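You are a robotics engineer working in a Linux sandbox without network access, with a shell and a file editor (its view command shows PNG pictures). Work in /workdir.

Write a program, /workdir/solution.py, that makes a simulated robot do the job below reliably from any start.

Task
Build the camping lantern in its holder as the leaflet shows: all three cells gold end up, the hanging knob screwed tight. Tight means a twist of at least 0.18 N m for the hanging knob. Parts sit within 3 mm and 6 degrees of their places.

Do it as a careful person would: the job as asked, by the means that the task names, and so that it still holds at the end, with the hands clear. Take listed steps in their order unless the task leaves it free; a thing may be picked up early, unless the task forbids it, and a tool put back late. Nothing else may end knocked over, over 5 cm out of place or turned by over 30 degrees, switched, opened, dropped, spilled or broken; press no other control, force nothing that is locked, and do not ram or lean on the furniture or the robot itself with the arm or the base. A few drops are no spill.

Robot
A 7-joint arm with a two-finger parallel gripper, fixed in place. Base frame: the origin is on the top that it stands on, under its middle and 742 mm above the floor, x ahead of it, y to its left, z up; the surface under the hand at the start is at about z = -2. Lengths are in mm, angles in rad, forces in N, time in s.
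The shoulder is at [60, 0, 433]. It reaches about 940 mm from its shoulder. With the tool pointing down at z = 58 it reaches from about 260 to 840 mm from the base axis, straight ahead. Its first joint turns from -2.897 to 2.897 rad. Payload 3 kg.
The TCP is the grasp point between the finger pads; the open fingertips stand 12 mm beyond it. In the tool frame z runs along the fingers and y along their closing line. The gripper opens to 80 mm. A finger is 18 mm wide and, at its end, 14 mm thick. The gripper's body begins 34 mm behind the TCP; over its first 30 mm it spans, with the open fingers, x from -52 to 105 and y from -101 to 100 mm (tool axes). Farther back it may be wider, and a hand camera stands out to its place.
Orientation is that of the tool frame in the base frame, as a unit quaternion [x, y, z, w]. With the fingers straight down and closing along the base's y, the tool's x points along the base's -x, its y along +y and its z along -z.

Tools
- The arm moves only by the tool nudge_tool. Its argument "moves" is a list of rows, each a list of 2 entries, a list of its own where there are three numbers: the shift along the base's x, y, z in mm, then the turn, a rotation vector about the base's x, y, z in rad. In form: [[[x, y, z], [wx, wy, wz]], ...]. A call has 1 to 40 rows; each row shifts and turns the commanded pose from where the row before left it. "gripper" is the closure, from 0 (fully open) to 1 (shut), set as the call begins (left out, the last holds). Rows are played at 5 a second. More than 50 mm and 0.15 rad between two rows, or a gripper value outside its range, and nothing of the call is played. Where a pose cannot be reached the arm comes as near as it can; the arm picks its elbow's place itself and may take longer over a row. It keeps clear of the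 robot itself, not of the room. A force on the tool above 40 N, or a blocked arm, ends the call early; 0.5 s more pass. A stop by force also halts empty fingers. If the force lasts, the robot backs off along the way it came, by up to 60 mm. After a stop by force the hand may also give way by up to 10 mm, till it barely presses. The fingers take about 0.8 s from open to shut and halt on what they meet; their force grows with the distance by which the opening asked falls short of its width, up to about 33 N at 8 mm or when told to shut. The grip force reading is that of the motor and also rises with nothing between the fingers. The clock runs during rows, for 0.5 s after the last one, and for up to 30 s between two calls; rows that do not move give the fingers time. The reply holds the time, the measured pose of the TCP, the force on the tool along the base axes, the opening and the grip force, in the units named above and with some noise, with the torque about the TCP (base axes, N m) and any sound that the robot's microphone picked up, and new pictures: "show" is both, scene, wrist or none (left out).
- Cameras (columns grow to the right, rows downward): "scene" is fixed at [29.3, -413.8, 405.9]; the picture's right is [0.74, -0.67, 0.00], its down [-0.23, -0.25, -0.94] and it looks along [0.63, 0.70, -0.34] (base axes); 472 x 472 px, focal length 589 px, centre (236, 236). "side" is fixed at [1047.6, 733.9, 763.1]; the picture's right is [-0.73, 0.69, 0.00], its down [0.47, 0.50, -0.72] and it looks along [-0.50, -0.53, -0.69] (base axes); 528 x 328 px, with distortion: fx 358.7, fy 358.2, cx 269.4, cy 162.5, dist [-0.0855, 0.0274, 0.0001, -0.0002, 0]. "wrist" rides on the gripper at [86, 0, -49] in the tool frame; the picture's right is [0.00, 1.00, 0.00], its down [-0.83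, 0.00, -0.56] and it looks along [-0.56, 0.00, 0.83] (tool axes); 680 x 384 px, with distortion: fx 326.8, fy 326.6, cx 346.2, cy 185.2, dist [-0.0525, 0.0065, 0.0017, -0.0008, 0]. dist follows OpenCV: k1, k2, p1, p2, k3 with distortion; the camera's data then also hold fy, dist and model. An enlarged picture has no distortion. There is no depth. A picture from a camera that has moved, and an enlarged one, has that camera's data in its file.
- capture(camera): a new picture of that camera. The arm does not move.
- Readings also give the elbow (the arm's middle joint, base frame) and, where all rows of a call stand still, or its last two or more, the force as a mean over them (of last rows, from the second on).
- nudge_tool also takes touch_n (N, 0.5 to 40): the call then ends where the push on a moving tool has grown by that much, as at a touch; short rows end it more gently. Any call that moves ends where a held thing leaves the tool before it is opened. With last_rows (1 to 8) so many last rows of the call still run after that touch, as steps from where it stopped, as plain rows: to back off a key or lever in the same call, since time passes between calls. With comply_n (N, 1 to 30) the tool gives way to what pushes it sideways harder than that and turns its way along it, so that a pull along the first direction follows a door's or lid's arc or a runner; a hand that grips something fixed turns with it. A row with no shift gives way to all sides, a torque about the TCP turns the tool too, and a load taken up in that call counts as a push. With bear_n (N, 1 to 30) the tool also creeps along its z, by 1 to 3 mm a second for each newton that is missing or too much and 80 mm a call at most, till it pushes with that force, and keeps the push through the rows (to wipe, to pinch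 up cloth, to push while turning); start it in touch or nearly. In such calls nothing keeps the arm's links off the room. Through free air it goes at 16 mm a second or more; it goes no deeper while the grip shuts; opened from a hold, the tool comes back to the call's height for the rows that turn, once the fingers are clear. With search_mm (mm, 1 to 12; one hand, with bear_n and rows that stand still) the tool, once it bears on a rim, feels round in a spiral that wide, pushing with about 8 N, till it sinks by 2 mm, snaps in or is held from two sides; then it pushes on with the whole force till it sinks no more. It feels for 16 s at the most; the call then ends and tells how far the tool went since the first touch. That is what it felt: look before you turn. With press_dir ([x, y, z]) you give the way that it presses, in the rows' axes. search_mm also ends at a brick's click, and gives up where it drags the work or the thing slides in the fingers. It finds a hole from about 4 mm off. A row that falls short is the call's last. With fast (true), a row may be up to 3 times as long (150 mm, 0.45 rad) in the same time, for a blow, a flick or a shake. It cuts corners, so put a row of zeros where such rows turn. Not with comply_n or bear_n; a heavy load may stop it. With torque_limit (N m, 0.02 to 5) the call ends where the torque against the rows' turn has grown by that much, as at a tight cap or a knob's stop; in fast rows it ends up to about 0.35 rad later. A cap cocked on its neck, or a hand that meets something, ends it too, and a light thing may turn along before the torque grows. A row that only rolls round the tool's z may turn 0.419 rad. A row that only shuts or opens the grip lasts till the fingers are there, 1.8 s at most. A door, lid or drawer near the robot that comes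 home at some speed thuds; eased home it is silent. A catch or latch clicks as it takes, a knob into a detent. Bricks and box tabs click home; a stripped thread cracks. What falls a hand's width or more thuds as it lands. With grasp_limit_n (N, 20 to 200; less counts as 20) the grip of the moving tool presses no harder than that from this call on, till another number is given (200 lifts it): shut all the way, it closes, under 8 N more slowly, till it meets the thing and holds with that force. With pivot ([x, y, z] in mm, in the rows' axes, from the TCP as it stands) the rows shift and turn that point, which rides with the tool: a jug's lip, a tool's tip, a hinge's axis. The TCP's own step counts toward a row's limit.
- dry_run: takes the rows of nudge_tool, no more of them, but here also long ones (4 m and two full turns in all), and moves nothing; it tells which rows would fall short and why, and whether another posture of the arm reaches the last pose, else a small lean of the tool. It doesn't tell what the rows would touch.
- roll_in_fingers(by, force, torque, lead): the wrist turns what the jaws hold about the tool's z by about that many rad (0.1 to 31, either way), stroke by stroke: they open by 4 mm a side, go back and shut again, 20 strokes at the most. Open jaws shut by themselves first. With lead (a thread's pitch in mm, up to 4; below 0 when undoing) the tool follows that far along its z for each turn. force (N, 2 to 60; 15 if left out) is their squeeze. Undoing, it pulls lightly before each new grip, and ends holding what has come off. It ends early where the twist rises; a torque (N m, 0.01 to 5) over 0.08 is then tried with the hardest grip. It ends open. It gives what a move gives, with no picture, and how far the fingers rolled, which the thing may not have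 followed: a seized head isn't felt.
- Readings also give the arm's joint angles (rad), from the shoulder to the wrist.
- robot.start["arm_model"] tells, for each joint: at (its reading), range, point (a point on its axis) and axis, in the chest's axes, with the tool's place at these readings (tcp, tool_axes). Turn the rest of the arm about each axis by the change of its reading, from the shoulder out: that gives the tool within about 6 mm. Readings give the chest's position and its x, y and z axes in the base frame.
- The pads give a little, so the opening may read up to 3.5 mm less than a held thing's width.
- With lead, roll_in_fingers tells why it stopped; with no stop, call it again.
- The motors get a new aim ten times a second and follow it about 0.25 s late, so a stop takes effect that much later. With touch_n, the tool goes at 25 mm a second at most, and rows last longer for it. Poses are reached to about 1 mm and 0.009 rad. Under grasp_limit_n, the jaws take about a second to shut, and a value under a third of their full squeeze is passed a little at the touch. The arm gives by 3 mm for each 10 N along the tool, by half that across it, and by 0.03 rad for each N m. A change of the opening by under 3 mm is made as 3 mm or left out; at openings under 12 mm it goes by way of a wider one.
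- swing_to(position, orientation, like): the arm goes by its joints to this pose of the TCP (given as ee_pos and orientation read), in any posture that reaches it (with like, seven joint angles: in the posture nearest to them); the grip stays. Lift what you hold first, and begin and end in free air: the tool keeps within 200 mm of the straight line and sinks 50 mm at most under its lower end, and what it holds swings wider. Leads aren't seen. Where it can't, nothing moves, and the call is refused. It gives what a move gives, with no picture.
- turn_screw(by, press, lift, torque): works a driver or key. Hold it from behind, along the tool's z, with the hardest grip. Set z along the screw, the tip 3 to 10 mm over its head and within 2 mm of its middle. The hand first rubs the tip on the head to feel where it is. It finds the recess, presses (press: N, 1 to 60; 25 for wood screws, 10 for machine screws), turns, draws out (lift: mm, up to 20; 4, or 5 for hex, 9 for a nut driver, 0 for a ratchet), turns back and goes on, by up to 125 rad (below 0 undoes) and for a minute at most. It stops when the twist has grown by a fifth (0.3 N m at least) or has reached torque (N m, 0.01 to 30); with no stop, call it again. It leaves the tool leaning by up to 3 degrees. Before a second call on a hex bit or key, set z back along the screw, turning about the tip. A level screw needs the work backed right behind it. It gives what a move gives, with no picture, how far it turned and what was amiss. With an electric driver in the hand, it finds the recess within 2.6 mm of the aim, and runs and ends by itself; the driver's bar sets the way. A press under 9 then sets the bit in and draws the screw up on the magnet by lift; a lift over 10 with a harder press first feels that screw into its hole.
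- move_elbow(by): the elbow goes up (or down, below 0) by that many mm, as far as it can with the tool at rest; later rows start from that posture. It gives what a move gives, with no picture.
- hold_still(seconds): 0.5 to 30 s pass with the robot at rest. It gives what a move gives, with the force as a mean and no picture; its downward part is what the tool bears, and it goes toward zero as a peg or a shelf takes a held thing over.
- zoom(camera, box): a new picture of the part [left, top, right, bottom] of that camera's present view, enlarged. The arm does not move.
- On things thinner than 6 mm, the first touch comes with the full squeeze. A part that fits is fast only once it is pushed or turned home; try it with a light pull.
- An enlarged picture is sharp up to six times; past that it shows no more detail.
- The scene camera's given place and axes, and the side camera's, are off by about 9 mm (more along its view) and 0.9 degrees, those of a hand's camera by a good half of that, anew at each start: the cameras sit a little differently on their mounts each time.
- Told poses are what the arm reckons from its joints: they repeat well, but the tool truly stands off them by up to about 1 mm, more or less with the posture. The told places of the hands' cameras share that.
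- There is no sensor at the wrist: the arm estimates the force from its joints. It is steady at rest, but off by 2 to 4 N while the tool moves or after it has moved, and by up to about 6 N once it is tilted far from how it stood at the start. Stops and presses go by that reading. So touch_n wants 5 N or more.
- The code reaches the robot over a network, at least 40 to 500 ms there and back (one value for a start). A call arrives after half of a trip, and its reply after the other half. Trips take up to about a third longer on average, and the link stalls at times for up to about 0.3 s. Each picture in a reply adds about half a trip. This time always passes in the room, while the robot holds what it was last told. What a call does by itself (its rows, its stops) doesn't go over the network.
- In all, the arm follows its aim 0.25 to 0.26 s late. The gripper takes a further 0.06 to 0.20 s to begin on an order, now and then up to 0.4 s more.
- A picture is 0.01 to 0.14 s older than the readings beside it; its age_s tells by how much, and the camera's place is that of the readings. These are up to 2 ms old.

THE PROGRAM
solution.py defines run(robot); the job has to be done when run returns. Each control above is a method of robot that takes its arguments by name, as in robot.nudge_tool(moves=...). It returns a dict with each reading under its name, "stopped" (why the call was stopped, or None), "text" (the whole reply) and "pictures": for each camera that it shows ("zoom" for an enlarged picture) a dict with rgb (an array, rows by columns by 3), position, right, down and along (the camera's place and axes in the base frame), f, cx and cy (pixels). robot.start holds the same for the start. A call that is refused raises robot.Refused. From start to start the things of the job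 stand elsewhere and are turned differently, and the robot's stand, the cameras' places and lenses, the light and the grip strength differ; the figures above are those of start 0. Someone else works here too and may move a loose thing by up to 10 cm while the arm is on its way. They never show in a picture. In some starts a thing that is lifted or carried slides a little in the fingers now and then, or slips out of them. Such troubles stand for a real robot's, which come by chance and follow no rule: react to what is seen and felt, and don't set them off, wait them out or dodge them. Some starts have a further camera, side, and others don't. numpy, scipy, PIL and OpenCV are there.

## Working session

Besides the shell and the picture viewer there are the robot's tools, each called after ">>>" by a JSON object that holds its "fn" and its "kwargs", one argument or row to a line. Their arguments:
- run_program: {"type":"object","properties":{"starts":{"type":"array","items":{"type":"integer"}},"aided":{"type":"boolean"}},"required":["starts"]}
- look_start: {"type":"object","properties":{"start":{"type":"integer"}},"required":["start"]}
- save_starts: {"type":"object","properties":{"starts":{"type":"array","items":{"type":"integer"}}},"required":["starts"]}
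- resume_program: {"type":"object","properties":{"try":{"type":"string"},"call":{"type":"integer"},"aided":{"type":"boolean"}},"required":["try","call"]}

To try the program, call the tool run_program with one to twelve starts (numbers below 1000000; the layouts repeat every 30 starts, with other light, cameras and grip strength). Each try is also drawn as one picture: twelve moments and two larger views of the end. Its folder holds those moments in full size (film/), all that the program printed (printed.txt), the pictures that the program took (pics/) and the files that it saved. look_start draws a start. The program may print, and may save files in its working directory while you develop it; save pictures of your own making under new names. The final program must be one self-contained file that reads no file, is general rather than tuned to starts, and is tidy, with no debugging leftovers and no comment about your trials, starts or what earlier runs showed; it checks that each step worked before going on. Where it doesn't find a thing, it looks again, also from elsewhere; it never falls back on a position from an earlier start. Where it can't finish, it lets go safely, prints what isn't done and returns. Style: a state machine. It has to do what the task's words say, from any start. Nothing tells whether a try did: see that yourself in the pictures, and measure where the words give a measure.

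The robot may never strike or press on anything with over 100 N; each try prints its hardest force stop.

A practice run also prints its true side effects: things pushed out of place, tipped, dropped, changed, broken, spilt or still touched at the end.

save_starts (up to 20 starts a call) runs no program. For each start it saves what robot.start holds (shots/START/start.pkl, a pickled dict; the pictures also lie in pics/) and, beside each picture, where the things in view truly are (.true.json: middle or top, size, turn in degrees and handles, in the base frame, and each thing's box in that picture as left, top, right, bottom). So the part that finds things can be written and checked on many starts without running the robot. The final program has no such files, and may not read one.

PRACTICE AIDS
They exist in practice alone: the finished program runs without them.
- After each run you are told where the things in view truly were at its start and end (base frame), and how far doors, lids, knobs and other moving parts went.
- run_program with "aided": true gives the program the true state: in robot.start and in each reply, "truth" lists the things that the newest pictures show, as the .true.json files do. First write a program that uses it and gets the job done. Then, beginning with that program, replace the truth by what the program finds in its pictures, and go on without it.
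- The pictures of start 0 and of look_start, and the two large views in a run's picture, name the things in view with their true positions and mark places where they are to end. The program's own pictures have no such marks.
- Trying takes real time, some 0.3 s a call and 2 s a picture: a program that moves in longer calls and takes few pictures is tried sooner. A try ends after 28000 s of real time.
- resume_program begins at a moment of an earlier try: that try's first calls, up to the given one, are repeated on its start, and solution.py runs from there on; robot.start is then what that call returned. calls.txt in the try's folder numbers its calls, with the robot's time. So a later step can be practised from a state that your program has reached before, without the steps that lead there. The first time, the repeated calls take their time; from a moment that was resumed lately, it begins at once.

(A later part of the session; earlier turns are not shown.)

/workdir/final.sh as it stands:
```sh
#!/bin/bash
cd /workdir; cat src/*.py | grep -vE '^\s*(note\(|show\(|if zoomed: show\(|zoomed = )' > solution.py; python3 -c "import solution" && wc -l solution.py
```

```bash
cd /workdir && cat src/f_room.py src/g_arm.py
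```

```text
# ---------------------------------------------------------------- what the hand must keep clear of

LIFT = 110.0        # how far a part goes straight up from the table: enough to pass over the others
FOREARM_RADIUS = 75.0
HOVER = 5.0         # how far over its rest a part is planned for, where the fingertips come as low as it
BACK_OFF = 60.0     # how far a leaning hand draws back from the rod before it turns
OTHER_LEANS = [0, 0.2, -0.2, 0.45, -0.45, -0.7]
REGRIP_COST, CLEARING_COST = 4.0, 6.0


def box_points(low, high, pitch):
    """Points all over the surface of a box."""
    steps = [np.linspace(a, b, int(np.ceil(abs(b - a) / pitch)) + 1) for a, b in zip(low, high)]
    points = np.stack(np.meshgrid(*steps), axis=-1).reshape(-1, 3)
    return points[(np.isclose(points, low) | np.isclose(points, high)).any(axis=1)]


def finger_pieces(gap, pitch, margin=0.0):
    """The pad, the slanted shank and the root of each finger, as points in the tool frame."""
    pad = box_points([-9 - margin, -margin, -6 - margin], [9 + margin, 14 + margin, 12 + margin], pitch)
    shank = box_points([-10 - margin, 7 - margin, -24], [10 + margin, 15 + margin, -6], pitch)
    shank[:, 1] -= 0.62 * (shank[:, 2] + 6)
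    root = box_points([-11 - margin, 17 - margin, -36], [11 + margin, 27 + margin, -24], pitch)
    return [(piece + [0, gap / 2, 0]) * [1, side, 1] for piece in (pad, shank, root) for side in (1, -1)]


HAND = np.vstack([
    box_points([-21, -102, -60], [21, 102, -34], 9),
    box_points([-31, -104, -125], [31, 104, -60], 16),
    box_points([-45, -100, -170], [45, 100, -125], 30),
    box_points([-42, -42, -285], [42, 42, -100], 30),
    box_points([-52, -19, -86], [-25, 19, -45], 6),
    Pose([97, 0, -68], turn([0, -0.6, 0]))(box_points([-14, -17, -14], [14, 17, 14], 7)),
    Pose([58, 0, -91], turn([0, -0.4, 0]))(box_points([-33, -6, -6], [33, 6, 6], 9)),
])
SIGHT = np.linspace([35, 0, -20], [80, 0, -45], 8)      # between the fingers and the camera


def outside(*excess):
    """The signed distance from a body, given by how much points exceed it in each direction."""
    excess = np.stack(excess)
    return np.linalg.norm(np.maximum(excess, 0), axis=0) + np.minimum(excess.max(axis=0), 0)


@dataclass
class Drum:
    pose: Pose
    radius: float
    low: float
    high: float

    def distance(self, points):
        x, y, z = np.moveaxis(self.pose.inverse()(points), -1, 0)
        return outside(np.hypot(x, y) - self.radius, np.maximum(z - self.high, self.low - z))


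@dataclass
class Block:
    pose: Pose
    half: tuple

    def distance(self, points):
        return outside(*np.moveaxis(np.abs(self.pose.inverse()(points)) - self.half, -1, 0))

    def corners(self):
        return self.pose(box_points(np.negative(self.half), self.half, 999))


ROBOT_PLATE = Block(Pose([-33, 46, 84]), (180, 171, 16))


def robot_bodies(shoulder):
    """The robot's own plate, column and mast."""
    return [ROBOT_PLATE, Drum(Pose(shoulder), 70, -500, 110), Drum(Pose([-166, 169, 0]), 35, -100, 2000)]


def leaflet_bodies(leaflet):
    """The leaning leaflet, with a margin, and the wall behind it, whose place is less sure farther aside."""
    return [Block(leaflet @ Pose([0, 15, 108], turn([-0.494, 0, 0])), (222, 58, 160)),
            Block(leaflet @ Pose([0, 1120, 0]), (420, 1000, 1500)),
            Block(leaflet @ Pose([0, 1200, 0]), (2000, 1000, 1500))]


def distance_to(bodies, points):
    return np.min([body.distance(points) for body in bodies], axis=0)


def forearm_points(kinematics, postures):
    """The middles of balls that enclose the elbow and the forearm, which bulges to one side near the wrist."""
    _, _, joints, axes = kinematics.forward(postures)
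    back, aside = np.array([[290, 230, 170, 110, 55, 0, 170, 110, 55, 0], [0, 0, 0, 0, 0, 0, 45, 60, 65, 70]])[..., None]
    elbow = joints[:, 3, None] + np.array([[-55], [55]]) * axes[:, 3, None]
    return np.hstack([elbow, joints[:, 5, None] - back * axes[:, 4, None] + aside * axes[:, 5, None]])


def opening(width):
    return min(width + 22, FULL_GAP)


def holding(held, place, azimuth):
    """The tool's pose that stands a held part upright at the place, with the fingers toward the azimuth."""
    R = aligning(tool_rotation(0, 0) @ held.axis, UP) @ tool_rotation(0, 0)
    R = turn(azimuth * UP) @ R
    return Pose(place - R @ held.p, R)


def way_out(grip):
    """The direction in which the hand leaves a grip: up, and away from the robot's plate if that is near."""
    local = ROBOT_PLATE.pose.inverse()(grip.p)
    away = (local - np.clip(local, np.negative(ROBOT_PLATE.half), ROBOT_PLATE.half)) * [1, 1, 0]
    away, across = unit(away) * (np.linalg.norm(away) < 120), grip.R[:, 1] * [1, 1, 0]
    return UP + 0.6 * away - 0.3 * (away @ across) * across


@dataclass(eq=False)
class Part:
    kind: Shape
    pose: Pose

    @property
    def middle(self):
        return self.pose(self.kind.height / 2 * UP)

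    @property
    def tilt(self):
        return angle_between(self.pose.axis, UP)

    @property
    def fallen(self):
        return self.tilt > 0.4

    def settle(self, pose):
        """Takes on the pose, but without its turn about the axis, and upright unless it has fallen."""
        self.pose = pose
        R = turn(bearing(pose.axis) * UP) @ turn([0, self.tilt, 0])
        self.pose = Pose(pose.p, R) if self.fallen else Pose(pose.p)

    def grips(self):
        """Sets of the tool's poses, each with its dislike and its width; only the first suits the fitting."""
        kind = self.kind
        top = self.pose @ Pose(-20 * UP * (self.fallen and kind is DECK))     # a fallen deck's tip is on the table

        def at_top(leans):
            poses = [top.spun(spin) @ kind.held(lean).inverse() for lean in leans for spin in AZIMUTHS]
            return poses, 2 * np.repeat(np.abs(leans) - abs(leans[0]), len(AZIMUTHS)), kind.width

        def across(heights, azimuths, width):
            leans = np.array([0, 0.35, -0.35, -0.7])
            pads = self.pose(np.outer(heights, UP)) + 3 * UP
            turns = [tool_rotation(bearing(self.pose.axis) + azimuth, lean) for lean in leans for azimuth in azimuths]
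            poses = [Pose(pad - PAD_MIDDLE * R[:, 2], R) for R in turns for pad in pads]
            return poses, REGRIP_COST + 2 * np.repeat(np.abs(leans), len(poses) // len(leans)), width

        if not self.fallen:
            return [at_top([kind.lean]), at_top(OTHER_LEANS)]
        if self.tilt > 2.8:
            return Part(kind, Pose(self.pose(kind.height * UP))).grips()
        handle = kind.height * np.array([0.2, 0.5, 0.8]) if len(kind.solids) == 1 else [kind.grip + 4]
        return [at_top(self.tilt - np.array([0.87, 0.72])), at_top(np.array([0.7, 0.5, 0.25]) - self.tilt),
                across(handle, AZIMUTHS[::12], kind.width)
                ] + [across([kind.height / 2], AZIMUTHS[6::12], kind.height)] * (len(kind.solids) == 1)

    def bodies(self, margin=0.0):
        return [Drum(self.pose, radius + margin, low - margin, high + margin)
                for radius, low, high in self.kind.solids]

    def hulls(self, margin=1.5):
        return [self.pose(hull) for hull in self.kind.hulls(margin)]


@dataclass
class Reach:
    """A pose of the tool, how awkward it is, and the loose parts in its way.

    The hand comes to it from the pose `via`, which it takes on in that `posture`.
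    """
    cost: float = np.inf
    pose: Pose = None
    via: Pose = None
    posture: np.ndarray = None
    blockers: list = field(default_factory=list)
    width: float = 0.0      # of what it grips

    @property
    def effort(self):
        return self.cost + CLEARING_COST * len(self.blockers)

    @property
    def free(self):
        return self.cost < np.inf and not self.blockers


class Bench:
    """What stands where, and how the hand can get at it."""

    def __init__(self, arm):
        self.arm = arm
        self.base = self.leaflet = None
        self.loose, self.fitted = [], []

    @property
    def table(self):
        return 0.0 if self.base is None else self.base.p[2]

    def outward(self, place):
        return bearing(place - self.arm.kinematics.shoulder)

    def missing(self, kind):
        return ORDER.count(kind) > sum(part.kind is kind for part in self.loose + self.fitted)

    def fixtures(self):
        return robot_bodies(self.arm.kinematics.shoulder) + (leaflet_bodies(self.leaflet) if self.leaflet else [])

    def lantern(self, rod=ROD_HEIGHT):
        if self.base is None:
            return []
        return ([Block(self.base, half) for half in HOLDER] + [b for part in self.fitted for b in part.bodies()]
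                + [Drum(self.base, BASE_RADIUS + 2, 0, BASE_HEIGHT - 12), Drum(self.base, ROD_RADIUS, 0, rod)])

    def obstacles(self):
        return self.fixtures() + self.lantern() + [body for part in self.loose for body in part.bodies()]

    def hulls(self, before=None, eye=None):
        """What the known things fill; or only those that may hide a part from the eye."""
        things, hulls = self.loose + self.fitted + [Part(BASE, self.base)], [ROBOT_PLATE.corners()]
        if before is None:
            hulls += [Block(self.base, np.add(HOLDER[0], 2)).corners()]
            hulls += [self.leaflet(LEAFLET_CORNERS)] if self.leaflet else []
        else:
            near = level_distance(before.pose.p, eye) - 10
            things = [thing for thing in things if level_distance(thing.pose.p, eye) < near]
            hulls *= bool(ROBOT_PLATE.distance(np.linspace(before.pose.p, eye, 100)).min() < before.kind.radius)
        return hulls + [hull for thing in things for hull in thing.hulls()]

    def is_vacant(self, part):
        """Whether there is room for such a part at its place."""
        return distance_to(self.obstacles(), np.array([*part.middle[:2], self.table + 6])) > 0.6 * part.kind.radius

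    def best(self, poses, gap, bodies, vias=None, dislike=0.0, ignored=None):
        """The least awkward of the poses: the least strain, the most room, the least dislike."""
        kinematics, top = self.arm.kinematics, [Drum(Pose(np.zeros(3)), 5000, -500, self.table)]
        others = [part for part in self.loose if part is not ignored]
        hand = np.vstack([HAND, SIGHT, *finger_pieces(gap, 6)])
        vias = vias or poses
        hands = np.array([pose(hand) for pose in poses])
        if level_distance(poses[0].p, vias[0].p) > 1:
            hands = np.hstack(np.linspace(hands, [via(hand) for via in vias], 4))
        room = distance_to(bodies, hands).min(axis=1)
        free = np.flatnonzero((room > 3) & (hands[..., 2].min(axis=1) > self.table + 2.5))
        if not len(free):
            return Reach()
        postures, cost = kinematics.postures([poses[k] for k in free])
        index = np.repeat(free, len(cost) // len(free))
        above, strain = kinematics.solve([vias[k] for k in index], postures, easing=10)
        below, _ = kinematics.solve([poses[k] for k in index], above)
        forearms = np.hstack([forearm_points(kinematics, q) for q in (postures, above, below)])
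        room, blocked = room[index], np.zeros((len(index), len(others)), bool)
        for k, part in enumerate(others):
            beside = np.minimum(distance_to(part.bodies(3), hands).min(axis=1)[index],
                                distance_to(part.bodies(), forearms).min(axis=1) - FOREARM_RADIUS)
            blocked[:, k] = beside < 3
            room = np.where(blocked[:, k], room, np.minimum(room, beside))
        links = distance_to(bodies + top, forearms).min(axis=1) - FOREARM_RADIUS
        askew = np.abs([pose.R[2, 1] for pose in poses])
        cost += (dislike + 6 * askew)[index] + 6 * np.exp(-room / 8)
        cost += np.where(links > 0, 4 * np.exp(-np.abs(links) / 15), np.inf)
        cost += 0.3 * strain + 0.3 * ((above - postures) ** 2).sum(axis=1)
        cost += 0.02 * ((above - self.arm.joints) ** 2).sum(axis=1)
        cost += sum(3 * np.exp(-10 * ((above - failed) ** 2).sum(axis=1)) for failed in self.arm.failed)
        k = (cost + CLEARING_COST * blocked.sum(axis=1)).argmin()
        blockers = [others[i] for i in np.flatnonzero(blocked[k])]
        return Reach(cost[k], poses[index[k]], vias[index[k]], above[k], blockers)

    def route(self, goal, load):
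        """Postures that lead to the goal posture, no higher than it takes to pass all things; or None."""
        kinematics, start = self.arm.kinematics, self.arm.joints
        points = np.vstack([HAND[::3], SIGHT, *finger_pieces(self.arm.gap, 10), *load])
        bodies, routes = self.obstacles() + [Drum(Pose(np.zeros(3)), 5000, -500, self.table + 55)], []
        for floor in np.arange(LIFT if self.leaflet else 280, 300, 42):
            first, last = (kinematics.raised(posture, points, self.table + floor) for posture in (start, goal))
            stations = np.linspace(first, last, int(np.abs(last - first).max() / 1.2) + 2)
            stations = [kinematics.raised(posture, points, self.table + floor) for posture in stations] + [goal]
            postures = np.vstack([np.linspace(a, b, 12) for a, b in zip([start] + stations, stations)])
            places, turns, _, _ = kinematics.forward(postures)
            hands = points @ turns.transpose(0, 2, 1) + places[:, None]
            room = np.minimum(distance_to(bodies, hands).min(axis=1),
                              distance_to(bodies, forearm_points(kinematics, postures)).min(axis=1) - FOREARM_RADIUS)
            risk = 20 * np.linalg.norm(np.diff(hands, axis=0), axis=2).mean(axis=1) @ np.exp(-room[1:] / 9)
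            if room.min() > min(room[0], room[-1], 0) - 5:
                routes.append((floor + risk, stations))
            if routes and risk < 42:
                break
        note('  route', [int(r[0]) for r in routes], room.min())
        return min(routes, key=lambda route: route[0])[1] if routes else None

    def go(self, reach, load=()):
        """Takes the hand and its load (points in the tool frame) to where the reach begins, if a way is free."""
        self.arm.withdraw()
        route = self.route(reach.posture, load)
        self.arm.failed.append(reach.posture)
        if route:
            self.arm.travel(route, reach.via)
            self.arm.failed.pop()
        return route is not None

    def plan_grip(self, part):
        """A grip that suits the part's fitting, unless another is much less effort."""
        plan, lift, bodies = Reach(), LIFT, self.lantern()
        if level_distance(part.pose.p, self.base.p) < part.kind.radius:     # it is on the rod
            lift, bodies = self.table + ROD_HEIGHT + 25 - part.pose.p[2], self.lantern(rod=ROD_HEIGHT - 8)
        for k, (poses, dislike, width) in enumerate(part.grips()):
            room = distance_to(part.bodies(), np.array([pose(HAND) for pose in poses])).min(axis=1)
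            dislike = dislike + REGRIP_COST * (k > 0) + np.where(room > 3, 0, np.inf)
            if plan.effort > dislike.min():
                vias = [pose.shifted(lift * way_out(pose)) for pose in poses]
                other = self.best(poses, opening(width), bodies + self.fixtures(), vias, dislike, part)
                plan = min(plan, replace(other, width=width), key=lambda reach: reach.effort)
        return plan

    def plan_fit(self, kind, held, seat, neighbours=()):
        """A cell goes in with the fingers toward the rod; all else has the rod between the fingers."""
        azimuths, bodies = AZIMUTHS, self.lantern(rod=ROD_HEIGHT - 8)
        rise, back = ROD_HEIGHT + 25 - kind.seat, 0
        if kind is CELL:
            rise, back = kind.entry + 14 - kind.seat, BACK_OFF
            azimuths = bearing(self.base.p - seat) + np.linspace(-0.8, 0.8, 17)
            bodies = self.lantern() + [b for place in neighbours for b in Part(CELL, Pose(place)).bodies()]
        poses = [holding(held, seat + HOVER * UP * (kind is KNOB), azimuth) for azimuth in azimuths]
        vias = [pose.shifted(rise * UP) @ Pose(-back * UP) for pose in poses]
        return self.best(poses, kind.width + 8, bodies + self.fixtures(), vias)

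    def next_seat(self, kind):
        """Of the free seats, the one that would be the hardest to get at once the others are taken."""
        seats = self.free_seats(kind)
        return max(seats, key=lambda seat: sum(
            min(self.plan_fit(kind, kind.held(kind.lean), seat, others).cost, 20)
            for others in ([], [other for other in seats if other is not seat])))

    def free_seats(self, kind):
        seats = [place + kind.seat * UP for place in (self.base(WELLS) if kind is CELL else [self.base.p])]
        return [seat for seat in seats
                if all(level_distance(seat, part.pose.p) > 10 for part in self.fitted if part.kind is kind)]

    def free_places(self, kind):
        """Roomy places near the holder and well within reach, the best first."""
        places = np.vstack([self.base.p + radius * heading(AZIMUTHS) for radius in (170, 200)])
        reach = level_distance(places, self.arm.kinematics.shoulder)
        room = distance_to(self.obstacles(), places + UP) - kind.radius
        merit = np.minimum(room, 80) - np.abs(reach - 520) / 6
        return [places[k] for k in np.argsort(-merit) if room[k] > 20]

    def plan_rest(self, kind, held):
        """A free place for a held part: upright if the grip allows, else fallen; if it can be, easy to take again."""
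        places, plan = self.free_places(kind)[:8], Reach()
        rests = [Pose(place) for place in places]
        rests += [kind.lying(place, bearing(place - self.base.p) + aside, tilt)
                  for aside in (0, np.pi / 2, -np.pi / 2) for tilt in kind.falls for place in places]
        for rest in rests + [kind.lying(place, 0, np.pi) for place in places]:
            poses = [rest.shifted(HOVER * UP).spun(spin) @ held.inverse() for spin in AZIMUTHS]
            reach = self.best(poses, opening(self.arm.gap), self.obstacles(), [p.shifted(LIFT * UP) for p in poses])
            if reach.free and self.plan_grip(Part(kind, rest)).effort < REGRIP_COST:
                return reach
            plan = plan if plan.free else reach
        return plan

# ---------------------------------------------------------------- the arm

class Trouble(Exception):
    """A step did not go as planned. The weight tells how much that counts toward giving up."""

    def __init__(self, text, weight=1):
        super().__init__(text)
        self.weight = weight


def line(start, goal, step, swing=0.13):
    """Evenly spaced poses from just after `start` to `goal`."""
    shift, twist = goal.p - start.p, turn_between(start.R, goal.R)
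    count = int(np.ceil(max(np.linalg.norm(shift) / step, np.linalg.norm(twist) / swing, 1)))
    return [Pose(start.p + shift * k / count, turn(twist * k / count) @ start.R) for k in range(1, count + 1)]


def apart(a, b):
    """How far two poses differ; a rad counts as about 100 mm."""
    return np.linalg.norm(a.p - b.p) + 70 * np.linalg.norm(a.R - b.R)


def slid(a, b):
    """The same for a round part, whose turn about its axis does not count."""
    return np.linalg.norm(a.p - b.p) + 50 * angle_between(a.axis, b.axis)


def azimuth_and_lean(R):
    azimuth = np.arctan2(-R[..., 0, 1], R[..., 1, 1])
    return azimuth, np.arctan2((R[..., 2] * heading(azimuth)).sum(axis=-1), -R[..., 2, 2])


class Arm:
    """The robot's controls in absolute poses, and the hand's camera."""

    def __init__(self, robot):
        self.robot = robot
        self.kinematics = Kinematics(robot.start)
        self.read(robot.start)
        self.aim = self.pose
        self.lens = View(robot.start["pictures"]["wrist"])
        self.told_camera = self.pose.inverse() @ self.lens.told
        self.mount = Pose(np.zeros(3))
        self.trail = []         # the poses that it has passed since it last travelled
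        self.failed = []        # postures from which it did not get to its goal

    def read(self, reply):
        self.pose = Pose(reply["ee_pos"], Rotation.from_quat(reply["orientation"]).as_matrix())
        self.joints = np.array(reply["joint angles"])
        self.gap, self.stopped = reply["finger_gap"], reply["stopped"]
        self.leant = "leant on" in reply["text"]
        self.struck = any(word in (self.stopped or "") for word in ("blocked", "passed its limit"))

    def follow(self, poses, **options):
        """Plays the poses as rows; False if something stopped the arm before the last."""
        for first in range(0, len(poses), 40):
            path = [self.aim] + poses[first:first + 40]
            rows = [[(b.p - a.p).tolist(), turn_between(a.R, b.R).tolist()] for a, b in zip(path, path[1:])]
            self.read(self.robot.nudge_tool(moves=rows, **options))
            self.aim = path[-1]
            if self.stopped:
                passed = [pose for a, b in zip(path, path[1:]) for pose in [a] + line(a, b, 0.3, 0.01)]
                self.aim = min(passed, key=self.miss)
            if "bear_n" in options or self.miss(self.aim) > 12:
                self.aim = self.pose
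            if self.stopped or self.leant or self.miss(path[-1]) > 12:
                return False
        return True

    def miss(self, pose):
        return apart(self.pose, pose)

    def move(self, goal, step=20.0):
        """Goes straight to the goal through free air."""
        self.trail.append(self.aim)
        if not self.follow(line(self.aim, goal, step)):
            raise Trouble(f"a move ended early ({self.stopped or 'out of reach'})")

    def feel(self, goal, force=6.0, step=3.0):
        """Goes slowly toward the goal; True if it got there without a touch."""
        self.trail.append(self.aim)
        return self.follow(line(self.aim, goal, step), touch_n=force)

    def withdraw(self):
        """Goes back up the way it came down, as far as it can."""
        poses = [self.aim]
        while self.trail:
            pose = self.trail.pop()
            if pose.p[2] > poses[-1].p[2] + 1:
                poses += line(poses[-1], pose, 20)
        if not self.follow(poses[1:]) and self.stopped:
            raise Trouble(f"the way up ended early ({self.stopped})")

    def set_gap(self, gap):
        self.follow([self.aim] * 2, gripper=float(np.clip(1 - gap / FULL_GAP, 0, 1)))

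    def roll(self, **options):
        self.read(self.robot.roll_in_fingers(**options))
        self.aim = self.pose

    def travel(self, route, goal):
        """Goes by the joints through the postures of the route, the last of which is at the goal."""
        kinematics = self.kinematics
        if self.joints[3] > kinematics.high[3] + 0.04:     # folded so far, the arm refuses to swing
            self.follow([self.aim.shifted(20 * heading(bearing(self.aim.p - kinematics.shoulder)))])
        stations = [(posture, kinematics.pose(posture)) for posture, following in zip(route, route[1:])
                    if min(np.abs(posture - other).max() for other in (self.joints, following)) > 0.03]
        for posture, pose in stations + [(route[-1], goal)]:
            before = self.joints, self.pose
            if not self.swing(posture, pose):
                trouble = Trouble(f"a swing ended early ({self.stopped})")
                if self.struck:
                    self.swing(*before)
                    trouble.weight = 4
                raise trouble

    def swing(self, posture, pose, halvings=3):
        """Whether it gets to that posture and pose; it takes shorter swings if the robot refuses a long one."""
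        try:
            self.read(self.robot.swing_to(position=pose.p.tolist(), like=posture.tolist(),
                                          orientation=Rotation.from_matrix(pose.R).as_quat().tolist()))
        except self.robot.Refused:
            if not halvings:
                raise
            halfway = (self.joints + posture) / 2
            return (self.swing(halfway, self.kinematics.pose(halfway), halvings - 1)
                    and self.swing(posture, pose, halvings - 1))
        self.aim = pose if self.miss(pose) < 6 and not self.stopped else self.pose
        return self.aim is pose

    def looking(self, target, azimuth, slant, distance):
        """The tool's pose that aims the camera at the target, slanting toward that azimuth."""
        along = self.told_camera.axis
        R = tool_rotation(azimuth, slant - angle_between(along, UP))
        return Pose(target - R @ self.told_camera(distance * UP), R)

    def picture(self, points=None):
        """The hand camera's view, enlarged to the given points, with the fingers marked unseen."""
        size = np.array(self.lens.rgb.shape[1::-1])
        low, high = np.zeros(2), size
        if points is not None:
            pixels = self.lens.pixels((self.pose @ self.told_camera @ self.mount).inverse()(points))
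            low = np.clip(pixels.min(axis=0), 0, size - 40)
            high = np.clip(pixels.max(axis=0), low + 40, size)
        reply = self.robot.zoom(camera="wrist", box=[int(v) for v in (*low, *high)])
        view = View(reply["pictures"]["zoom"], self.mount)
        self.pose = view.told @ self.told_camera.inverse()
        return view.behind([self.pose(piece) for piece in finger_pieces(self.gap, 100, margin=1.0)])
```

```bash
cd /workdir && cat src/h_scout.py
```

```text
# ---------------------------------------------------------------- looking for things

# Views of the base that tell the camera's mount: azimuth, slant, distance, and how far aside it aims.
CALIBRATION_VIEWS = [(-np.pi / 2, 0.3, 300, 110), (0, 0.65, 380, 0), (0, 0.2, 270, 0),
                     (np.pi / 2, 0.3, 300, -110), (np.pi, 0.55, 360, 0)]
# Where a survey looks, outward and to the left of the holder: near it, and farther off.
NEAR_AIMS = [(0, 0), (270, 0), (-250, 0), (120, 200), (-140, 200), (-140, -200), (120, -200), (400, 0)]
FAR_AIMS = [(0, 130), (0, -130), (-30, 380), (-230, 330), (-30, -380), (-230, -330)]


class Scout:
    """Finds things with the cameras and keeps the bench up to date."""

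    def __init__(self, arm, bench):
        self.arm, self.bench = arm, bench

    def look_at(self, target, distance, azimuths=AZIMUTHS[::3], slants=(0, 0.2, 0.4, 0.6)):
        """Aims the hand's camera at the target, if it can; the first slant is the best."""
        arm, bench = self.arm, self.bench
        poses = [arm.looking(target, azimuth, slant, distance) for slant in slants for azimuth in azimuths]
        dislike = 4 * np.repeat(np.subtract(slants, slants[0]), len(azimuths)) ** 2
        reach = bench.best(poses, FULL_GAP, bench.obstacles(), dislike=dislike)
        return reach.free and bench.go(reach)

    def fit_base(self, place):
        """The base's rough pose and the view that shows it, if it stands near the place."""
        if self.look_at(place, 430):
            place = spot_base(self.arm.picture())
            if place is not None:
                view = self.arm.picture(place + BASE_HEIGHT * UP + 80 * heading(AZIMUTHS))
                base, fit = best_fit(view, BASE, [Pose(place)], [16, 16, 20, 0, 0, 0])
                show(view, BASE, base, fit, Pose(place))
                if fit.match > 0.6:
                    return base, view
        return None

    def calibrate(self, base, view):
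        """Measures the base and the camera's mount from views all round."""
        arm, views, bases = self.arm, [view], [base]
        top, outward = base.p + BASE_HEIGHT * UP, self.bench.outward(base.p)
        for azimuth, slant, distance, aside in CALIBRATION_VIEWS:
            target = top + aside * heading(outward + azimuth + np.pi / 2)
            if self.look_at(target, distance, outward + azimuth + np.array([0, -0.2, 0.2]), [slant]):
                view = arm.picture(top + 62 * heading(AZIMUTHS))
                seen, fit = fit_pose(view, BASE, base, [16, 16, 16, 0, 0, 0.13])
                note('  calview', fit.match)
                if fit.match > 0.5:
                    views, bases = views + [view], bases + [seen]
        mount, base, fit = calibrate(views, bases)
        note('CAL', fit.x[:3], fit.x[3:6] * 1000, base.p, fit.match)
        if len(views) < 4 or fit.match < 0.7:
            raise Trouble("the views of the base do not agree")
        arm.mount, views[0].pose = mount, views[0].told @ mount
        self.bench.base = square_with_holder(views[0], base)

    def close_up(self, part, margin=12):
        view = self.arm.picture(np.vstack(part.hulls(margin)))
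        return view.behind(self.bench.hulls(part, view.pose.p))

    def confirm(self, part, view=None, new=False):
        """Whether the part is about where it is thought to be; if so, its pose is made exact."""
        zoomed = view is None
        view = self.close_up(part) if view is None else view.behind(self.bench.hulls(part, view.pose.p))
        pose, fit = best_fit(view, part.kind, [part.pose], [5, 5, 1, 0, 0, 0.14 * part.fallen])
        if zoomed: show(view, part.kind, pose, fit, part.pose)
        if fit.match < 0.6 or fit.seen < 0.5 or (new and not part.fallen and face_level(view, part.kind, pose) < 0):
            return False
        part.settle(pose.shifted((part.pose.p - pose.p) * UP))
        return True

    def scan(self, view, spot):
        """Checks the loose parts in the present view, and looks in it for the missing ones."""
        bench = self.bench
        for part in list(bench.loose):
            outline = view.project(np.vstack(part.hulls()))
            visible = view.behind(bench.hulls(part, view.pose.p)).shows(outline).mean() > 0.9
            if visible and not self.confirm(part, view) and not self.confirm(part):
                note('GONE', part.kind.name, part.pose.p)
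                bench.loose.remove(part)
        for spotter in spot:
            for kind in filter(bench.missing, dict.fromkeys(ORDER)):
                parts = [Part(kind, pose) for pose in spotter(view.behind(bench.hulls()), kind, bench.table)]
                for part in list(filter(bench.is_vacant, parts))[:8]:
                    if bench.missing(kind) and self.confirm(part, view, True) and self.confirm(part, None, True):
                        note('FOUND', kind.name, part.pose.p, part.tilt)
                        bench.loose.append(part)

    def around(self, aims):
        base = self.bench.base.p
        return [Pose(base, turn(self.bench.outward(base) * UP))([*aim, 0]) for aim in aims]

    def survey_views(self, places):
        """Wide views of these places on the table, each taken when it is asked for."""
        azimuths = self.bench.outward(self.bench.base.p) + AZIMUTHS[::12]
        for place in places:
            if self.look_at(place, 490, azimuths, (0, 0.15, -0.15, 0.3, -0.3, 0.5, -0.5)):
                yield self.arm.picture()

    def held_pose(self, kind, held):
        """A held part's pose in the tool frame, as the camera sees it now; None if it does not show."""
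        view = self.arm.picture(np.vstack(Part(kind, self.arm.pose @ held).hulls(14)))
        tool = self.arm.pose
        pose, fit = best_fit(view, kind, [tool @ held], [1.5, 1.5, 1, 0, 0, 0], tool)
        note('  hold steady %.2f' % fit.match)
        for slide, swings in ((6, [0]), (10, [0, -0.25, 0.25, -0.5, 0.5])):
            if fit.match < (0.92 if slide == 6 else 0.7):
                starts = [tool @ Pose(np.zeros(3), turn([0, swing, 0])) @ held for swing in swings]
                other, other_fit = best_fit(view, kind, starts, [slide, 2, slide, 0.03, 0.14, 0], tool)
                note('  hold slid %.2f' % other_fit.match)
                if other_fit.match > max(fit.match + 0.08, 0.75):
                    pose, fit = other, other_fit
        show(view, kind, pose, fit, tool @ held)
        return tool.inverse() @ pose if fit.match > 0.5 and fit.seen > 0.3 else None

    def height_over(self, kind, seat):
        """How far over its seat a part that was let go sits; None if it does not show there."""
        for again in (False, True):
            if again:
                self.look_at(seat + kind.height * UP, 240, slants=(0.6, 0.5, 0.4))
            view = self.close_up(Part(kind, Pose(seat)))
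            pose, fit = best_fit(view, kind, [Pose(seat + 3 * UP)], [1, 1, 8, 0, 0, 0])
            show(view, kind, pose, fit, Pose(seat))
            if fit.match > 0.4 and fit.seen > 0.4:
                return pose.p[2] - seat[2]
        return None
```

```bash
cd /workdir && cat src/i_job.py; cat dev.py
```

```text
# ---------------------------------------------------------------- the job

TIGHT = 0.36            # N m on the knob; the task asks for 0.18 at least
THREAD_LEAD = 1.0
SQUEEZE = 4.0           # how far under a part's width the fingers aim; shut all the way, they would fling it
SEATED = 2.5            # how far over its seat a part may show and count as home
MOST_TROUBLES, MOST_STEPS = 11, 90      # for each part


class Job:
    """The state machine. Each state is a method that does one step and returns the next state."""

    def __init__(self, robot):
        self.robot, self.arm = robot, Arm(robot)
        self.bench = Bench(self.arm)
        self.scout = Scout(self.arm, self.bench)
        self.part = None        # the part in work
        self.held = None        # its pose in the tool frame, while the hand has it
        self.width = 0.0        # and its width between the pads
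        self.reach = None       # the plan for its grip or its fitting
        self.seat = None        # where the part that is due is to go
        self.tight = False      # whether the knob has taken the full twist
        self.troubles = self.steps = 0

    def run(self):
        state = self.find_holder
        while state and self.troubles <= MOST_TROUBLES and self.steps <= MOST_STEPS:
            note('STATE', state.__name__)
            state = self.attempt(state)
        self.finish()

    def attempt(self, state):
        self.steps += 1
        try:
            return state()
        except (Trouble, self.robot.Refused) as trouble:
            print(f"{state.__name__}: {trouble}")
            note('TROUBLE', trouble)
            self.troubles += getattr(trouble, "weight", 1)
            return self.recover

    @property
    def due(self):
        """The kind of part that is to go on next."""
        return ORDER[len(self.bench.fitted)]

    def approach(self):
        if not self.bench.go(self.reach, Part(self.part.kind, self.held).hulls(0) if self.held else []):
            raise Trouble("the arm has no free way")

    def descend(self, goal):
        """Goes on from the approach where nothing should be met; if something is, that posture is avoided."""
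        if not self.arm.feel(goal, 8, 4.5):
            self.arm.failed.append(self.reach.posture)
            raise Trouble(f"the way down is not free ({self.arm.stopped})")

    def has_part(self):
        return self.held is not None and abs(self.arm.gap - self.width) < SQUEEZE - 1.5

    def check_hold(self):
        """Measures how the part sits in the fingers; False if the camera cannot tell."""
        if not self.has_part():
            raise Trouble(f"the {self.part.kind.name} has left the fingers")
        seen = self.scout.held_pose(self.part.kind, self.held)
        self.held = seen or self.held
        return seen is not None

    def height_over(self, place):
        return (self.arm.pose @ self.held).p[2] - place[2]

    def over(self, place, height):
        """The tool's pose that has the held part upright at that height over the place."""
        return holding(self.held, place + height * UP, azimuth_and_lean(self.reach.pose.R)[0])

    # ---- states

    def find_holder(self):
        pictures = self.robot.start["pictures"]
        places = [spot_base(View(pictures[camera])) for camera in ("scene", "side", "wrist") if camera in pictures]
        for place in [place for place in places if place is not None] + list(550 * heading(np.arange(2, -2, -0.7))):
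            found = self.scout.fit_base(place)
            if found:
                self.arm.kinematics.confine(self.bench.outward(found[0].p))
                self.scout.calibrate(*found)
                return self.find_leaflet
        raise Trouble("the lantern base is nowhere to be seen")

    def find_leaflet(self):
        views = list(self.scout.survey_views(self.scout.around(NEAR_AIMS[2::-1])))
        self.bench.leaflet = spot_leaflet(views, self.bench.base.p)
        note('LEAFLET', self.bench.leaflet and self.bench.leaflet.p)
        return self.survey

    def survey(self):
        """Looks for the missing parts: where the hand is, round the holder, and then farther off."""
        bench, scout = self.bench, self.scout
        here = [np.array([*self.arm.pose.p[:2], bench.table])] if self.part else []
        rounds = [(here + scout.around(NEAR_AIMS + FAR_AIMS), [spot_standing, spot_lying, spot_upturned])]
        if not self.part:
            rounds.insert(0, (scout.around(NEAR_AIMS), [spot_standing]))
        self.arm.set_gap(FULL_GAP)
        for places, spot in rounds:
            for view in scout.survey_views(places):
                scout.scan(view, spot)
                if not any(map(bench.missing, ORDER)):
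                    return self.choose
        if any(part.kind is self.due for part in bench.loose):
            return self.choose
        raise Trouble(f"no {self.due.name} is to be seen", weight=6)

    def choose(self):
        """Chooses the part to take: the one that is due, unless another stands in the way of that."""
        bench, kind = self.bench, self.due
        grips = {part: bench.plan_grip(part) for part in bench.loose if part.kind is kind}
        if not grips:
            return self.survey
        self.seat = bench.next_seat(kind)
        fit = bench.plan_fit(kind, kind.held(kind.lean), self.seat)
        note('CHOOSE', kind.name, [(round(g.cost, 1), len(g.blockers)) for g in grips.values()], fit.cost, len(fit.blockers))
        if fit.cost == np.inf:
            print(f"the hand cannot get at the place of the {kind.name}")
            return None
        part = min(grips, key=lambda part: grips[part].effort - CLEARING_COST * (part in fit.blockers))
        self.part = next((other for other in grips[part].blockers + fit.blockers if other is not part), part)
        return self.inspect

    def inspect(self):
        """Looks whether the part and its neighbours are still where they were, and plans the grip."""
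        before = list(self.bench.loose)
        self.arm.set_gap(FULL_GAP)
        if self.scout.look_at(self.part.middle, 380):
            self.scout.scan(self.arm.picture(), [spot_standing])
        if len(self.bench.loose) < len(before):
            return self.survey
        if self.bench.loose != before:
            return self.choose
        self.reach = self.bench.plan_grip(self.part)
        if self.reach.blockers:
            self.part = self.reach.blockers[0]
            self.reach = self.bench.plan_grip(self.part)
        if not self.reach.free:
            raise Trouble(f"the hand cannot get at the {self.part.kind.name}", weight=3)
        return self.grip

    def grip(self):
        """Comes down astride the part, with a last look just over it, shuts the fingers and lifts."""
        arm, part, kind, goal = self.arm, self.part, self.part.kind, self.reach.pose
        way, held = way_out(goal), goal.inverse() @ part.pose
        depth = np.vstack(part.hulls(0))[:, 2].max() - goal(np.vstack(finger_pieces(0, 100)))[:, 2].min()
        note('GRIP', kind.name, part.pose.p, np.array(azimuth_and_lean(goal.R)), self.reach.cost, self.reach.posture)
        self.width = self.reach.width
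        arm.set_gap(opening(self.width))
        self.approach()
        self.descend(goal.shifted((depth + 22) * way))
        self.bench.loose.remove(part)
        if not self.scout.confirm(part):
            raise Trouble(f"the {kind.name} is no longer where it was")
        goal = part.pose @ held.inverse()
        self.descend(goal.shifted((depth + 8) * way))
        self.descend(goal)
        arm.set_gap(self.width - SQUEEZE)
        self.held = arm.pose.inverse() @ part.pose
        if not self.has_part():
            raise Trouble(f"the fingers did not meet the {kind.name} as they should")
        arm.withdraw()
        self.check_hold()
        return self.carry if kind is self.due else self.set_down

    def set_down(self):
        """Puts the held part down at a free place, upright if it can be, and easy to take again."""
        arm, kind = self.arm, self.part.kind
        self.check_hold()
        self.reach, planned = self.bench.plan_rest(kind, self.held), self.held
        if not self.reach.free:
            raise Trouble(f"there is no free place for the {kind.name}")
        note('SETDOWN', kind.name, self.reach.pose.p, self.reach.cost)
        self.approach()
        self.check_hold()
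        if slid(planned, self.held) > 4:
            return self.set_down
        rest = self.reach.pose.shifted(-HOVER * UP)
        self.descend(rest.shifted(12 * UP))
        arm.feel(rest.shifted(-8 * UP), 6, 2)
        self.part.settle(rest @ planned)
        self.bench.loose.append(self.part)
        self.held = None
        arm.set_gap(opening(self.width))
        arm.withdraw()
        return self.choose

    def carry(self):
        """Takes the part over its seat, and sees how it sits in the fingers there."""
        kind, planned = self.part.kind, self.held
        self.reach = self.bench.plan_fit(kind, self.held, self.seat)
        note('FIT', kind.name, self.reach.cost, len(self.reach.blockers), self.reach.posture)
        if not self.reach.free or not kind.leans[0] < azimuth_and_lean(self.reach.pose.R)[1] < kind.leans[1]:
            return self.set_down
        self.approach()
        if not self.check_hold():
            raise Trouble(f"the {kind.name} does not show in the fingers as it should")
        return self.carry if slid(planned, self.held) > 3 else self.insert

    def insert(self):
        """Lowers the part by touch; where it catches on the way, the hand feels round for the opening."""
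        arm, kind, seat, planned = self.arm, self.part.kind, self.seat, self.held
        mouth = kind.entry - kind.seat
        if kind is not CELL:
            arm.move(self.over(seat, ROD_HEIGHT + 16 - kind.seat), 5)
        if kind.entry < ROD_HEIGHT:
            self.descend(self.over(seat, mouth + 14))
            self.check_hold()
        for _ in range(3):
            if slid(planned, self.held) > 4:
                return self.carry
            arm.feel(self.over(seat, max(min(mouth + 5, self.height_over(seat)), 0)), 7, 3)
            arm.feel(self.over(seat, -5), 6, 2.5)
            note('  DOWN', kind.name, (arm.pose @ self.held).p - seat)
            if self.has_part() and self.height_over(seat) > kind.short:
                arm.follow([arm.aim] * 3, bear_n=8, search_mm=3, press_dir=[0, 0, -1])
                note('  SEARCH', kind.name, (arm.pose @ self.held).p - seat)
            if not self.has_part() or self.height_over(seat) < kind.short:
                return self.release
            arm.move(arm.aim.shifted(6 * UP), 3)
            self.check_hold()
        raise Trouble(f"the {kind.name} did not go home")

    def release(self):
        self.held = None
        self.arm.set_gap(max(self.width + 8, self.arm.gap))
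        self.arm.move(self.arm.aim.shifted(55 * UP), 15)
        return self.verify

    def verify(self):
        """Looks whether the part sits where it should."""
        kind = self.part.kind
        height = self.scout.height_over(kind, self.seat)
        note('VERIFY', kind.name, height)
        if height is None or height < -SEATED:
            raise Trouble(f"the {kind.name} is not in its place")
        self.part.pose = Pose(self.seat + height * UP)
        if kind is KNOB and not (self.tight and height < SEATED):
            return self.screw
        if height > SEATED:
            self.bench.loose.append(self.part)
            raise Trouble(f"the {kind.name} sits {height:.0f} mm too high")
        self.bench.fitted.append(Part(kind, Pose(self.seat)))
        self.arm.withdraw()
        self.troubles = self.steps = 0
        return self.stand_clear if kind is KNOB else self.choose

    def screw(self):
        """Turns the knob, from straight above, till it is tight; one that has jammed is backed off first."""
        arm, held = self.arm, KNOB.held(0)
        self.reach = self.bench.plan_fit(KNOB, held, self.part.pose.p)
        if not self.reach.free:
            raise Trouble("the hand cannot get over the knob")
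        arm.set_gap(opening(KNOB.width))
        self.approach()
        self.descend(self.reach.pose.shifted(-HOVER * UP))
        if self.tight:
            arm.roll(by=-7, force=30, lead=-THREAD_LEAD)
        self.tight = False
        for _ in range(6):
            arm.roll(by=25, force=20, lead=THREAD_LEAD, torque=TIGHT)
            if "torque asked for" in (arm.stopped or ""):
                self.tight = True
                break
        self.troubles += 2
        return self.release

    def stand_clear(self):
        self.scout.look_at(self.bench.base.p, 490)

    def recover(self):
        """Gets the hand clear after trouble."""
        if self.has_part():
            self.arm.withdraw()
            return self.set_down
        lost, self.held = self.held is not None, None
        if lost:
            self.arm.set_gap(self.width + 8)
        self.arm.withdraw()
        if lost and self.part.kind is self.due and level_distance(self.arm.pose.p, self.seat) < 80:
            return self.verify
        return self.survey if self.bench.base else self.find_holder

    def let_go(self):
        """The last resort: lowers the held part till it rests on whatever is under it."""
        self.arm.feel(self.arm.aim.shifted((self.bench.table - self.arm.aim.p[2]) * UP))
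        self.held = None
        self.arm.set_gap(opening(self.width))
        self.arm.withdraw()

    def finish(self):
        """Leaves the hand empty and clear, and tells what is not done."""
        state = self.attempt(self.recover)
        for _ in range(6):
            if state in (self.recover, self.set_down):
                state = self.attempt(state)
        if self.has_part():
            self.attempt(self.let_go)
        left = [kind.name for kind in ORDER[len(self.bench.fitted):]]
        print("Not done: " + ", ".join(left) if left else "The lantern is built.")


def run(robot):
    Job(robot).run()


# ================= dev
import pickle,time,builtins,traceback
np.set_printoptions(suppress=True,precision=2,linewidth=200,legacy='1.25')
LOG=None; SHOWN=[]; STATE={'n':0,'truth':{}}
def note(*a): builtins.print(*[round(x,2) if isinstance(x,float) else x for x in a],file=LOG,flush=True)
def pack(v): return dict(rgb=v.rgb.astype(np.uint8),f=v.f,cx=v.centre[0]+.5,cy=v.centre[1]+.5,position=v.pose.p,right=v.pose.R[:,0],down=v.pose.R[:,1],along=v.pose.R[:,2],clear=v.clear)
def show(v,shape,pose,fit,prior):
    im=v.rgb[:,:,::-1].astype(np.uint8).copy()
    P=shape.outline((pose.inverse()@v.pose).p)[0]; uv=v.project(pose(P))
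    for u in uv[v.shows(uv)]: cv2.circle(im,tuple(np.round(u*16).astype(int).tolist()),14,(0,0,255),-1,cv2.LINE_AA,4)
    cv2.imwrite('m%03d.jpg'%STATE['n'],im)
    T=STATE['job'].arm.pose
    SHOWN.append(dict(n=STATE['n'],view=pack(v),name=shape.name,pose=(pose.p,pose.R),prior=(prior.p,prior.R),tool=(T.p,T.R),truth=STATE.get('last')))
    F=turn(UP*azimuth_and_lean(T.R)[0])
    note('  see',STATE['n'],shape.name,pose.p,'d(fwd,left,up)',(pose.p-prior.p)@F,'tilt',np.degrees(pose.axis@F)[:2],'m%.2f w%.2f s%.2f'%(fit.match,fit.weakest,fit.seen))
class Spy:
    def __init__(s,r): s._r=r; s.start=r.start; s.Refused=r.Refused
    def __getattr__(s,name):
        def call(**k):
            STATE['n']+=1
            if STATE['n']>800: raise RuntimeError('dev cap')
            try: r=getattr(s._r,name)(**k)
            except s.Refused as e: note('   #%d'%STATE['n'],name,'REFUSED',e,STATE['job'].arm.joints,np.array(k.get('like',[]))); raise
            if r.get('truth'):
                T=r['truth']; T=T['things'] if isinstance(T,dict) else T; STATE['last']=T
            if 'ee_pos' in r:
                o={a:b for a,b in k.items() if a not in('moves','position','orientation','like')}
                std=('time','ee_pos','orientation','ft_force','torque','finger_gap','grasp_force','joint angles','elbow','chest','truth','pictures','joints allow','mean force')
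                extra=[l for l in r['text'].split('\n') if l and not l.startswith(std)]
                note('   #%d'%STATE['n'],name[:5],len(k.get('moves',[])),o or '','t%.0f'%r['time'],np.array(r['ee_pos']),'F',np.array(r['ft_force']),'g',r['finger_gap'],'dq%.2f'%np.abs(np.array(r['joint angles'])-k['like']).max() if 'like' in k else '',' | '.join(extra).replace('the force on the tool changed by as much as was asked','touch').split('; the commanded')[0][:500])
            return r
        return call
def run(robot):
    global LOG
    LOG=open('log.txt','w'); job=STATE['job']=Job(Spy(robot))
    try: job.run()
    except Exception: note(traceback.format_exc()); builtins.print(traceback.format_exc()[-600:])
    pickle.dump(dict(shown=SHOWN,base=job.bench.base and (job.bench.base.p,job.bench.base.R),mount=(job.arm.mount.p,job.arm.mount.R)),open('data.pkl','wb'))
```

```bash
cd /workdir && cp -r src /tmp/src_v4 && ./final.sh && python3 -m pyflakes solution.py; grep -nE 'note\(|show\(|zoomed' solution.py; cat t_fallen.py; cat lib.py; cat sub.py; cat dev_drop2.py
```

```text
1639 solution.py
from lib import *
def events(run):
    D=pickle.load(open(f'/workdir/runs/{run}/data.pkl','rb')); mount=Pose(*D['mount']); base=Pose(*D['base'])
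    L=open(f'/workdir/runs/{run}/log.txt').read().split('\n'); out=[]
    for i,l in enumerate(L):
        if l.startswith('DROPPED'):
            kind=[k for k in ORDER if k.name==l[8:]][0]; T=[]; n=None
            for m in L[i+1:]:
                if m.startswith('STATE'): break
                if m.startswith('   #') and not T: n=int(m.split()[0][1:])
                if 'TRUE' in m: T.append(eval(m[8:]))
            T=[t for t in T if NAMES.get(t['name']) is kind]
            vs=[]
            for k in (n+1,n+2):
                f=f'/workdir/runs/{run}/pics/{k:03d}_zoom.json'
                if os.path.exists(f):
                    j=json.load(open(f)); j['rgb']=cv2.imread(f[:-4]+'png')[:,:,::-1]; vs.append(View(j,mount))
            if T and len(vs)==2: out.append((run,kind,T[0],vs,base))
    return out
def all_events(pat='022'):
    return [e for r in sorted(glob.glob(f'/workdir/runs/{pat}_*')) if 'mode only' in open(r+'/printed.txt').read() for e in events(os.path.basename(r))]
def crop(v,c,im=None,r=70):
    im=bgr(v) if im is None else im; u=v.project(c); s=r*v.f/np.linalg.norm(v.pose.p-c)
    M=np.array([[150/s,0,150-u[0]*150/s],[0,150/s,150-u[1]*150/s]]); return cv2.warpAffine(im,M,(300,300),flags=cv2.INTER_CUBIC)
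if __name__=='__main__':
  ims=[]
  for run,kind,t,vs,base in all_events(*sys.argv[1:]):
    c=np.array(t['centre']); z=base.p[2]; o=f'{run[9:]:3s}{kind.name[-6:]:7s} z{c[2]-z:5.1f}'; best=None
    for sp in (spot_standing,spot_lying):
        P=[Part(kind,p) for p in sp(vs[0],kind,z)]
        near=[k for k,p in enumerate(P) if level_distance(p.middle,c)<35]
        if not near: o+=' | -'; continue
        p=P[near[0]]; o+=' | #%d d%.0f t%.1f'%(near[0],level_distance(p.middle,c),p.tilt)
        for v in vs:
            if not v.shows(v.project(c)): continue
            pose,fit=best_fit(v,kind,[p.pose],[5,5,1,0,0,.14*p.fallen]); p.settle(pose.shifted((p.pose.p-pose.p)*UP)); o+=' m%.2f'%fit.match
        o+=' e%.1f'%np.linalg.norm(p.middle-c)
        if best is None or fit.match>best[0]: best=(fit.match,p)
    ok=best and best[0]>.7 and np.linalg.norm(best[1].middle-c)<2.5
    if not ok or abs(c[2]-z-kind.height/2)>2: print(len(ims) if not ok else 'ok',o)
    v=vs[1] if vs[1].shows(vs[1].project(c)) else vs[0]
    if not ok: ims.append(crop(v,c,draw(bgr(v),v,kind,best[1].pose) if best else None,kind.radius+35))
  tile(ims,'/tmp/o.jpg',5,300)
import os; os.environ['OMP_NUM_THREADS']='1'; os.environ['OPENBLAS_NUM_THREADS']='1'
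import pickle,json,glob,re,sys,time
for f in sorted(glob.glob('/workdir/src/*.py')): exec(compile(open(f).read(),f,'exec'))
from tile import tile
np.set_printoptions(suppress=True,precision=2,linewidth=200,legacy='1.25')
def unpack(p,mount=None):
    v=View(p,mount); v.clear=p['clear'].copy(); return v
NAMES={'large cell':CELL,'lamp deck':DECK,'diffuser tube':DIFFUSER,'lantern globe':GLOBE,'lantern hood':HOOD,'hanging knob':KNOB}
def draw(im,v,shape,pose,c=(0,0,255)):
    P=shape.outline((pose.inverse()@v.pose).p)[0]; uv=v.project(pose(P))
    for u in uv[v.shows(uv)]: cv2.circle(im,tuple(np.round(u*16).astype(int).tolist()),10,c,-1,cv2.LINE_AA,4)
    return im
def bgr(v): return v.rgb[:,:,::-1].astype(np.uint8).copy()

def things(s):
    th={}
    for f in glob.glob(f'/workdir/shots/{s%30}/pics/*.true.json'):
        for t in json.load(open(f))['things']: th[(t['name'],tuple(t['centre']))]=t
    return list(th.values())

class FA: pass
def fake_bench(s,base=None,parts=True):
    S=pickle.load(open(f'/workdir/shots/{s%30}/start.pkl','rb')); a=FA(); a.kinematics=Kinematics(S); a.joints=np.array(S['joint angles']); a.failed=[]; a.gap=50; B=Bench(a); T=things(s)
    b=[t for t in T if t['name']=='lantern base']
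    if base is not None: B.base=base
    elif b: b=b[0]; B.base=Pose([*b['centre'][:2],b['foot_top_z'][1]-175],turn(UP*np.radians(b['yaw'])))
    else:
        return None
    z=B.table
    for t in T:
        if parts and t['name'] in NAMES: B.loose.append(Part(NAMES[t['name']],Pose([*t['centre'][:2],z])))
        if 'leaflet' in t['name']: B.leaflet=Pose([*t['centre'][:2],z],turn(UP*np.radians(t['yaw'])))
    return B
def run_views(run,wide=True):
    D=pickle.load(open(f'/workdir/runs/{run}/data.pkl','rb')); mount=Pose(*D['mount']); out=[]
    for f in sorted(glob.glob(f'/workdir/runs/{run}/pics/*_zoom.json')):
        j=json.load(open(f)); im=cv2.imread(f[:-4]+'png')[:,:,::-1]
        if wide and j['f']/im.shape[1]>0.6: continue
        j['rgb']=im; v=View(j,mount); v.name=os.path.basename(f)[:3]; out.append(v)
    return D,out
def sub(f,a,b):
    f='/workdir/src/'+f if '/' not in f else f
    import glob; f=glob.glob(f+'*')[0]
    s=open(f).read(); assert s.count(a)==1,(f,a,s.count(a)); open(f,'w').write(s.replace(a,b))

def cut(f,a,b,new):
    import glob; f=glob.glob('/workdir/src/'+f+'*')[0]; s=open(f).read(); i=s.index(a); j=s.index(b,i) if b else len(s); open(f,'w').write(s[:i]+new+s[j:])


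# ---- dev: recovery tests. 'over': let each part go over the lantern; 'topple': tip deck, hood, knob over again and again
_insert=Job.insert; _carry=Job.carry; _init=Job.__init__; _attempt=Job.attempt; DROPPED=set(); COUNT={}
def init(job,robot):
    _init(job,robot); seed=int(abs(robot.start['ee_pos'][0])*10+abs(robot.start['ee_pos'][1])*10); job.rng=np.random.default_rng(seed+SALT); job.mode=MODES[seed%len(MODES)]
    builtins.print('mode',job.mode)
    if job.mode=='topple': ORDER[:]=[DECK,KNOB,CELL,CELL,CELL,DIFFUSER,GLOBE,HOOD]
def keep(job,what,views): SHOWN.append(dict(name=what,n=STATE['n'],kind=job.part.kind.name,seat=job.seat,views=[pack(v) for v in views],truth=STATE.get('last')))
def tell(job,p):
    T=[t for t in STATE.get('last') or [] if job.part.kind.name in t['name']]
    note('DROPPED',job.part.kind.name,STATE['n'],[np.round(t['centre']-p-job.part.kind.height/2*UP).tolist() for t in T])
def insert(job):
    k=len(job.bench.fitted); arm=job.arm; r=job.rng; kind=job.part.kind
    if job.mode!='over' or k in DROPPED or (kind is CELL and k!=2): return _insert(job)
    DROPPED.add(k); a=arm.aim; b=job.over(job.seat,kind.entry-kind.seat+14)
    arm.move(Pose(a.p+(b.p-a.p)*r.choice([0,r.uniform(),1]),a.R),10)
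    arm.set_gap(job.width+12); arm.withdraw(); arm.set_gap(job.width-SQUEEZE)
    job.recover()
    job.scout.look_at(job.seat+kind.height*UP,260,slants=(.6,.5,.4)); keep(job,'over',[arm.picture(),arm.picture(np.vstack(Part(BASE,job.bench.base).hulls(35)))]); tell(job,job.seat)
    return job.verify
def following(job):
    ORDER.append(ORDER.pop(0)); job.troubles=job.steps=0
def carry(job):
    kind=job.part.kind; arm=job.arm; r=job.rng
    if job.mode!='topple': return _carry(job)
    if angle_between(job.held.axis,-UP)>.25: return job.set_down
    COUNT[kind]=COUNT.get(kind,0)+1; job.troubles=job.steps=0
    if COUNT[kind]>2: following(job); return job.set_down
    job.reach=job.bench.plan_rest(kind,job.held); job.approach(); a=arm.aim
    b=a.shifted(-r.uniform(0,30)*UP)@Pose(np.zeros(3),turn([0,r.uniform(.3,.7),0]))
    arm.follow(line(a,b,20)); arm.set_gap(job.width+20); arm.follow(line(arm.aim,a,20)); job.held=None; arm.set_gap(80)
    p=np.array([*a.p[:2],job.bench.table])
    if job.scout.look_at(p,490): keep(job,'drop',[arm.picture(p+130*heading(AZIMUTHS)),arm.picture()][::-1]); tell(job,p)
    return job.survey
def attempt(job,state):
    nxt=_attempt(job,state)
    if job.mode=='topple':
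        if job.troubles>5 and ORDER[0] is not CELL: following(job)
        if ORDER[0] is CELL and nxt not in (job.recover,job.set_down): return None
    return nxt
Job.insert=insert; Job.carry=carry; Job.__init__=init; Job.attempt=attempt
def print(*a): note('PRINT',*a)
python3.13: No module named pyflakes
```

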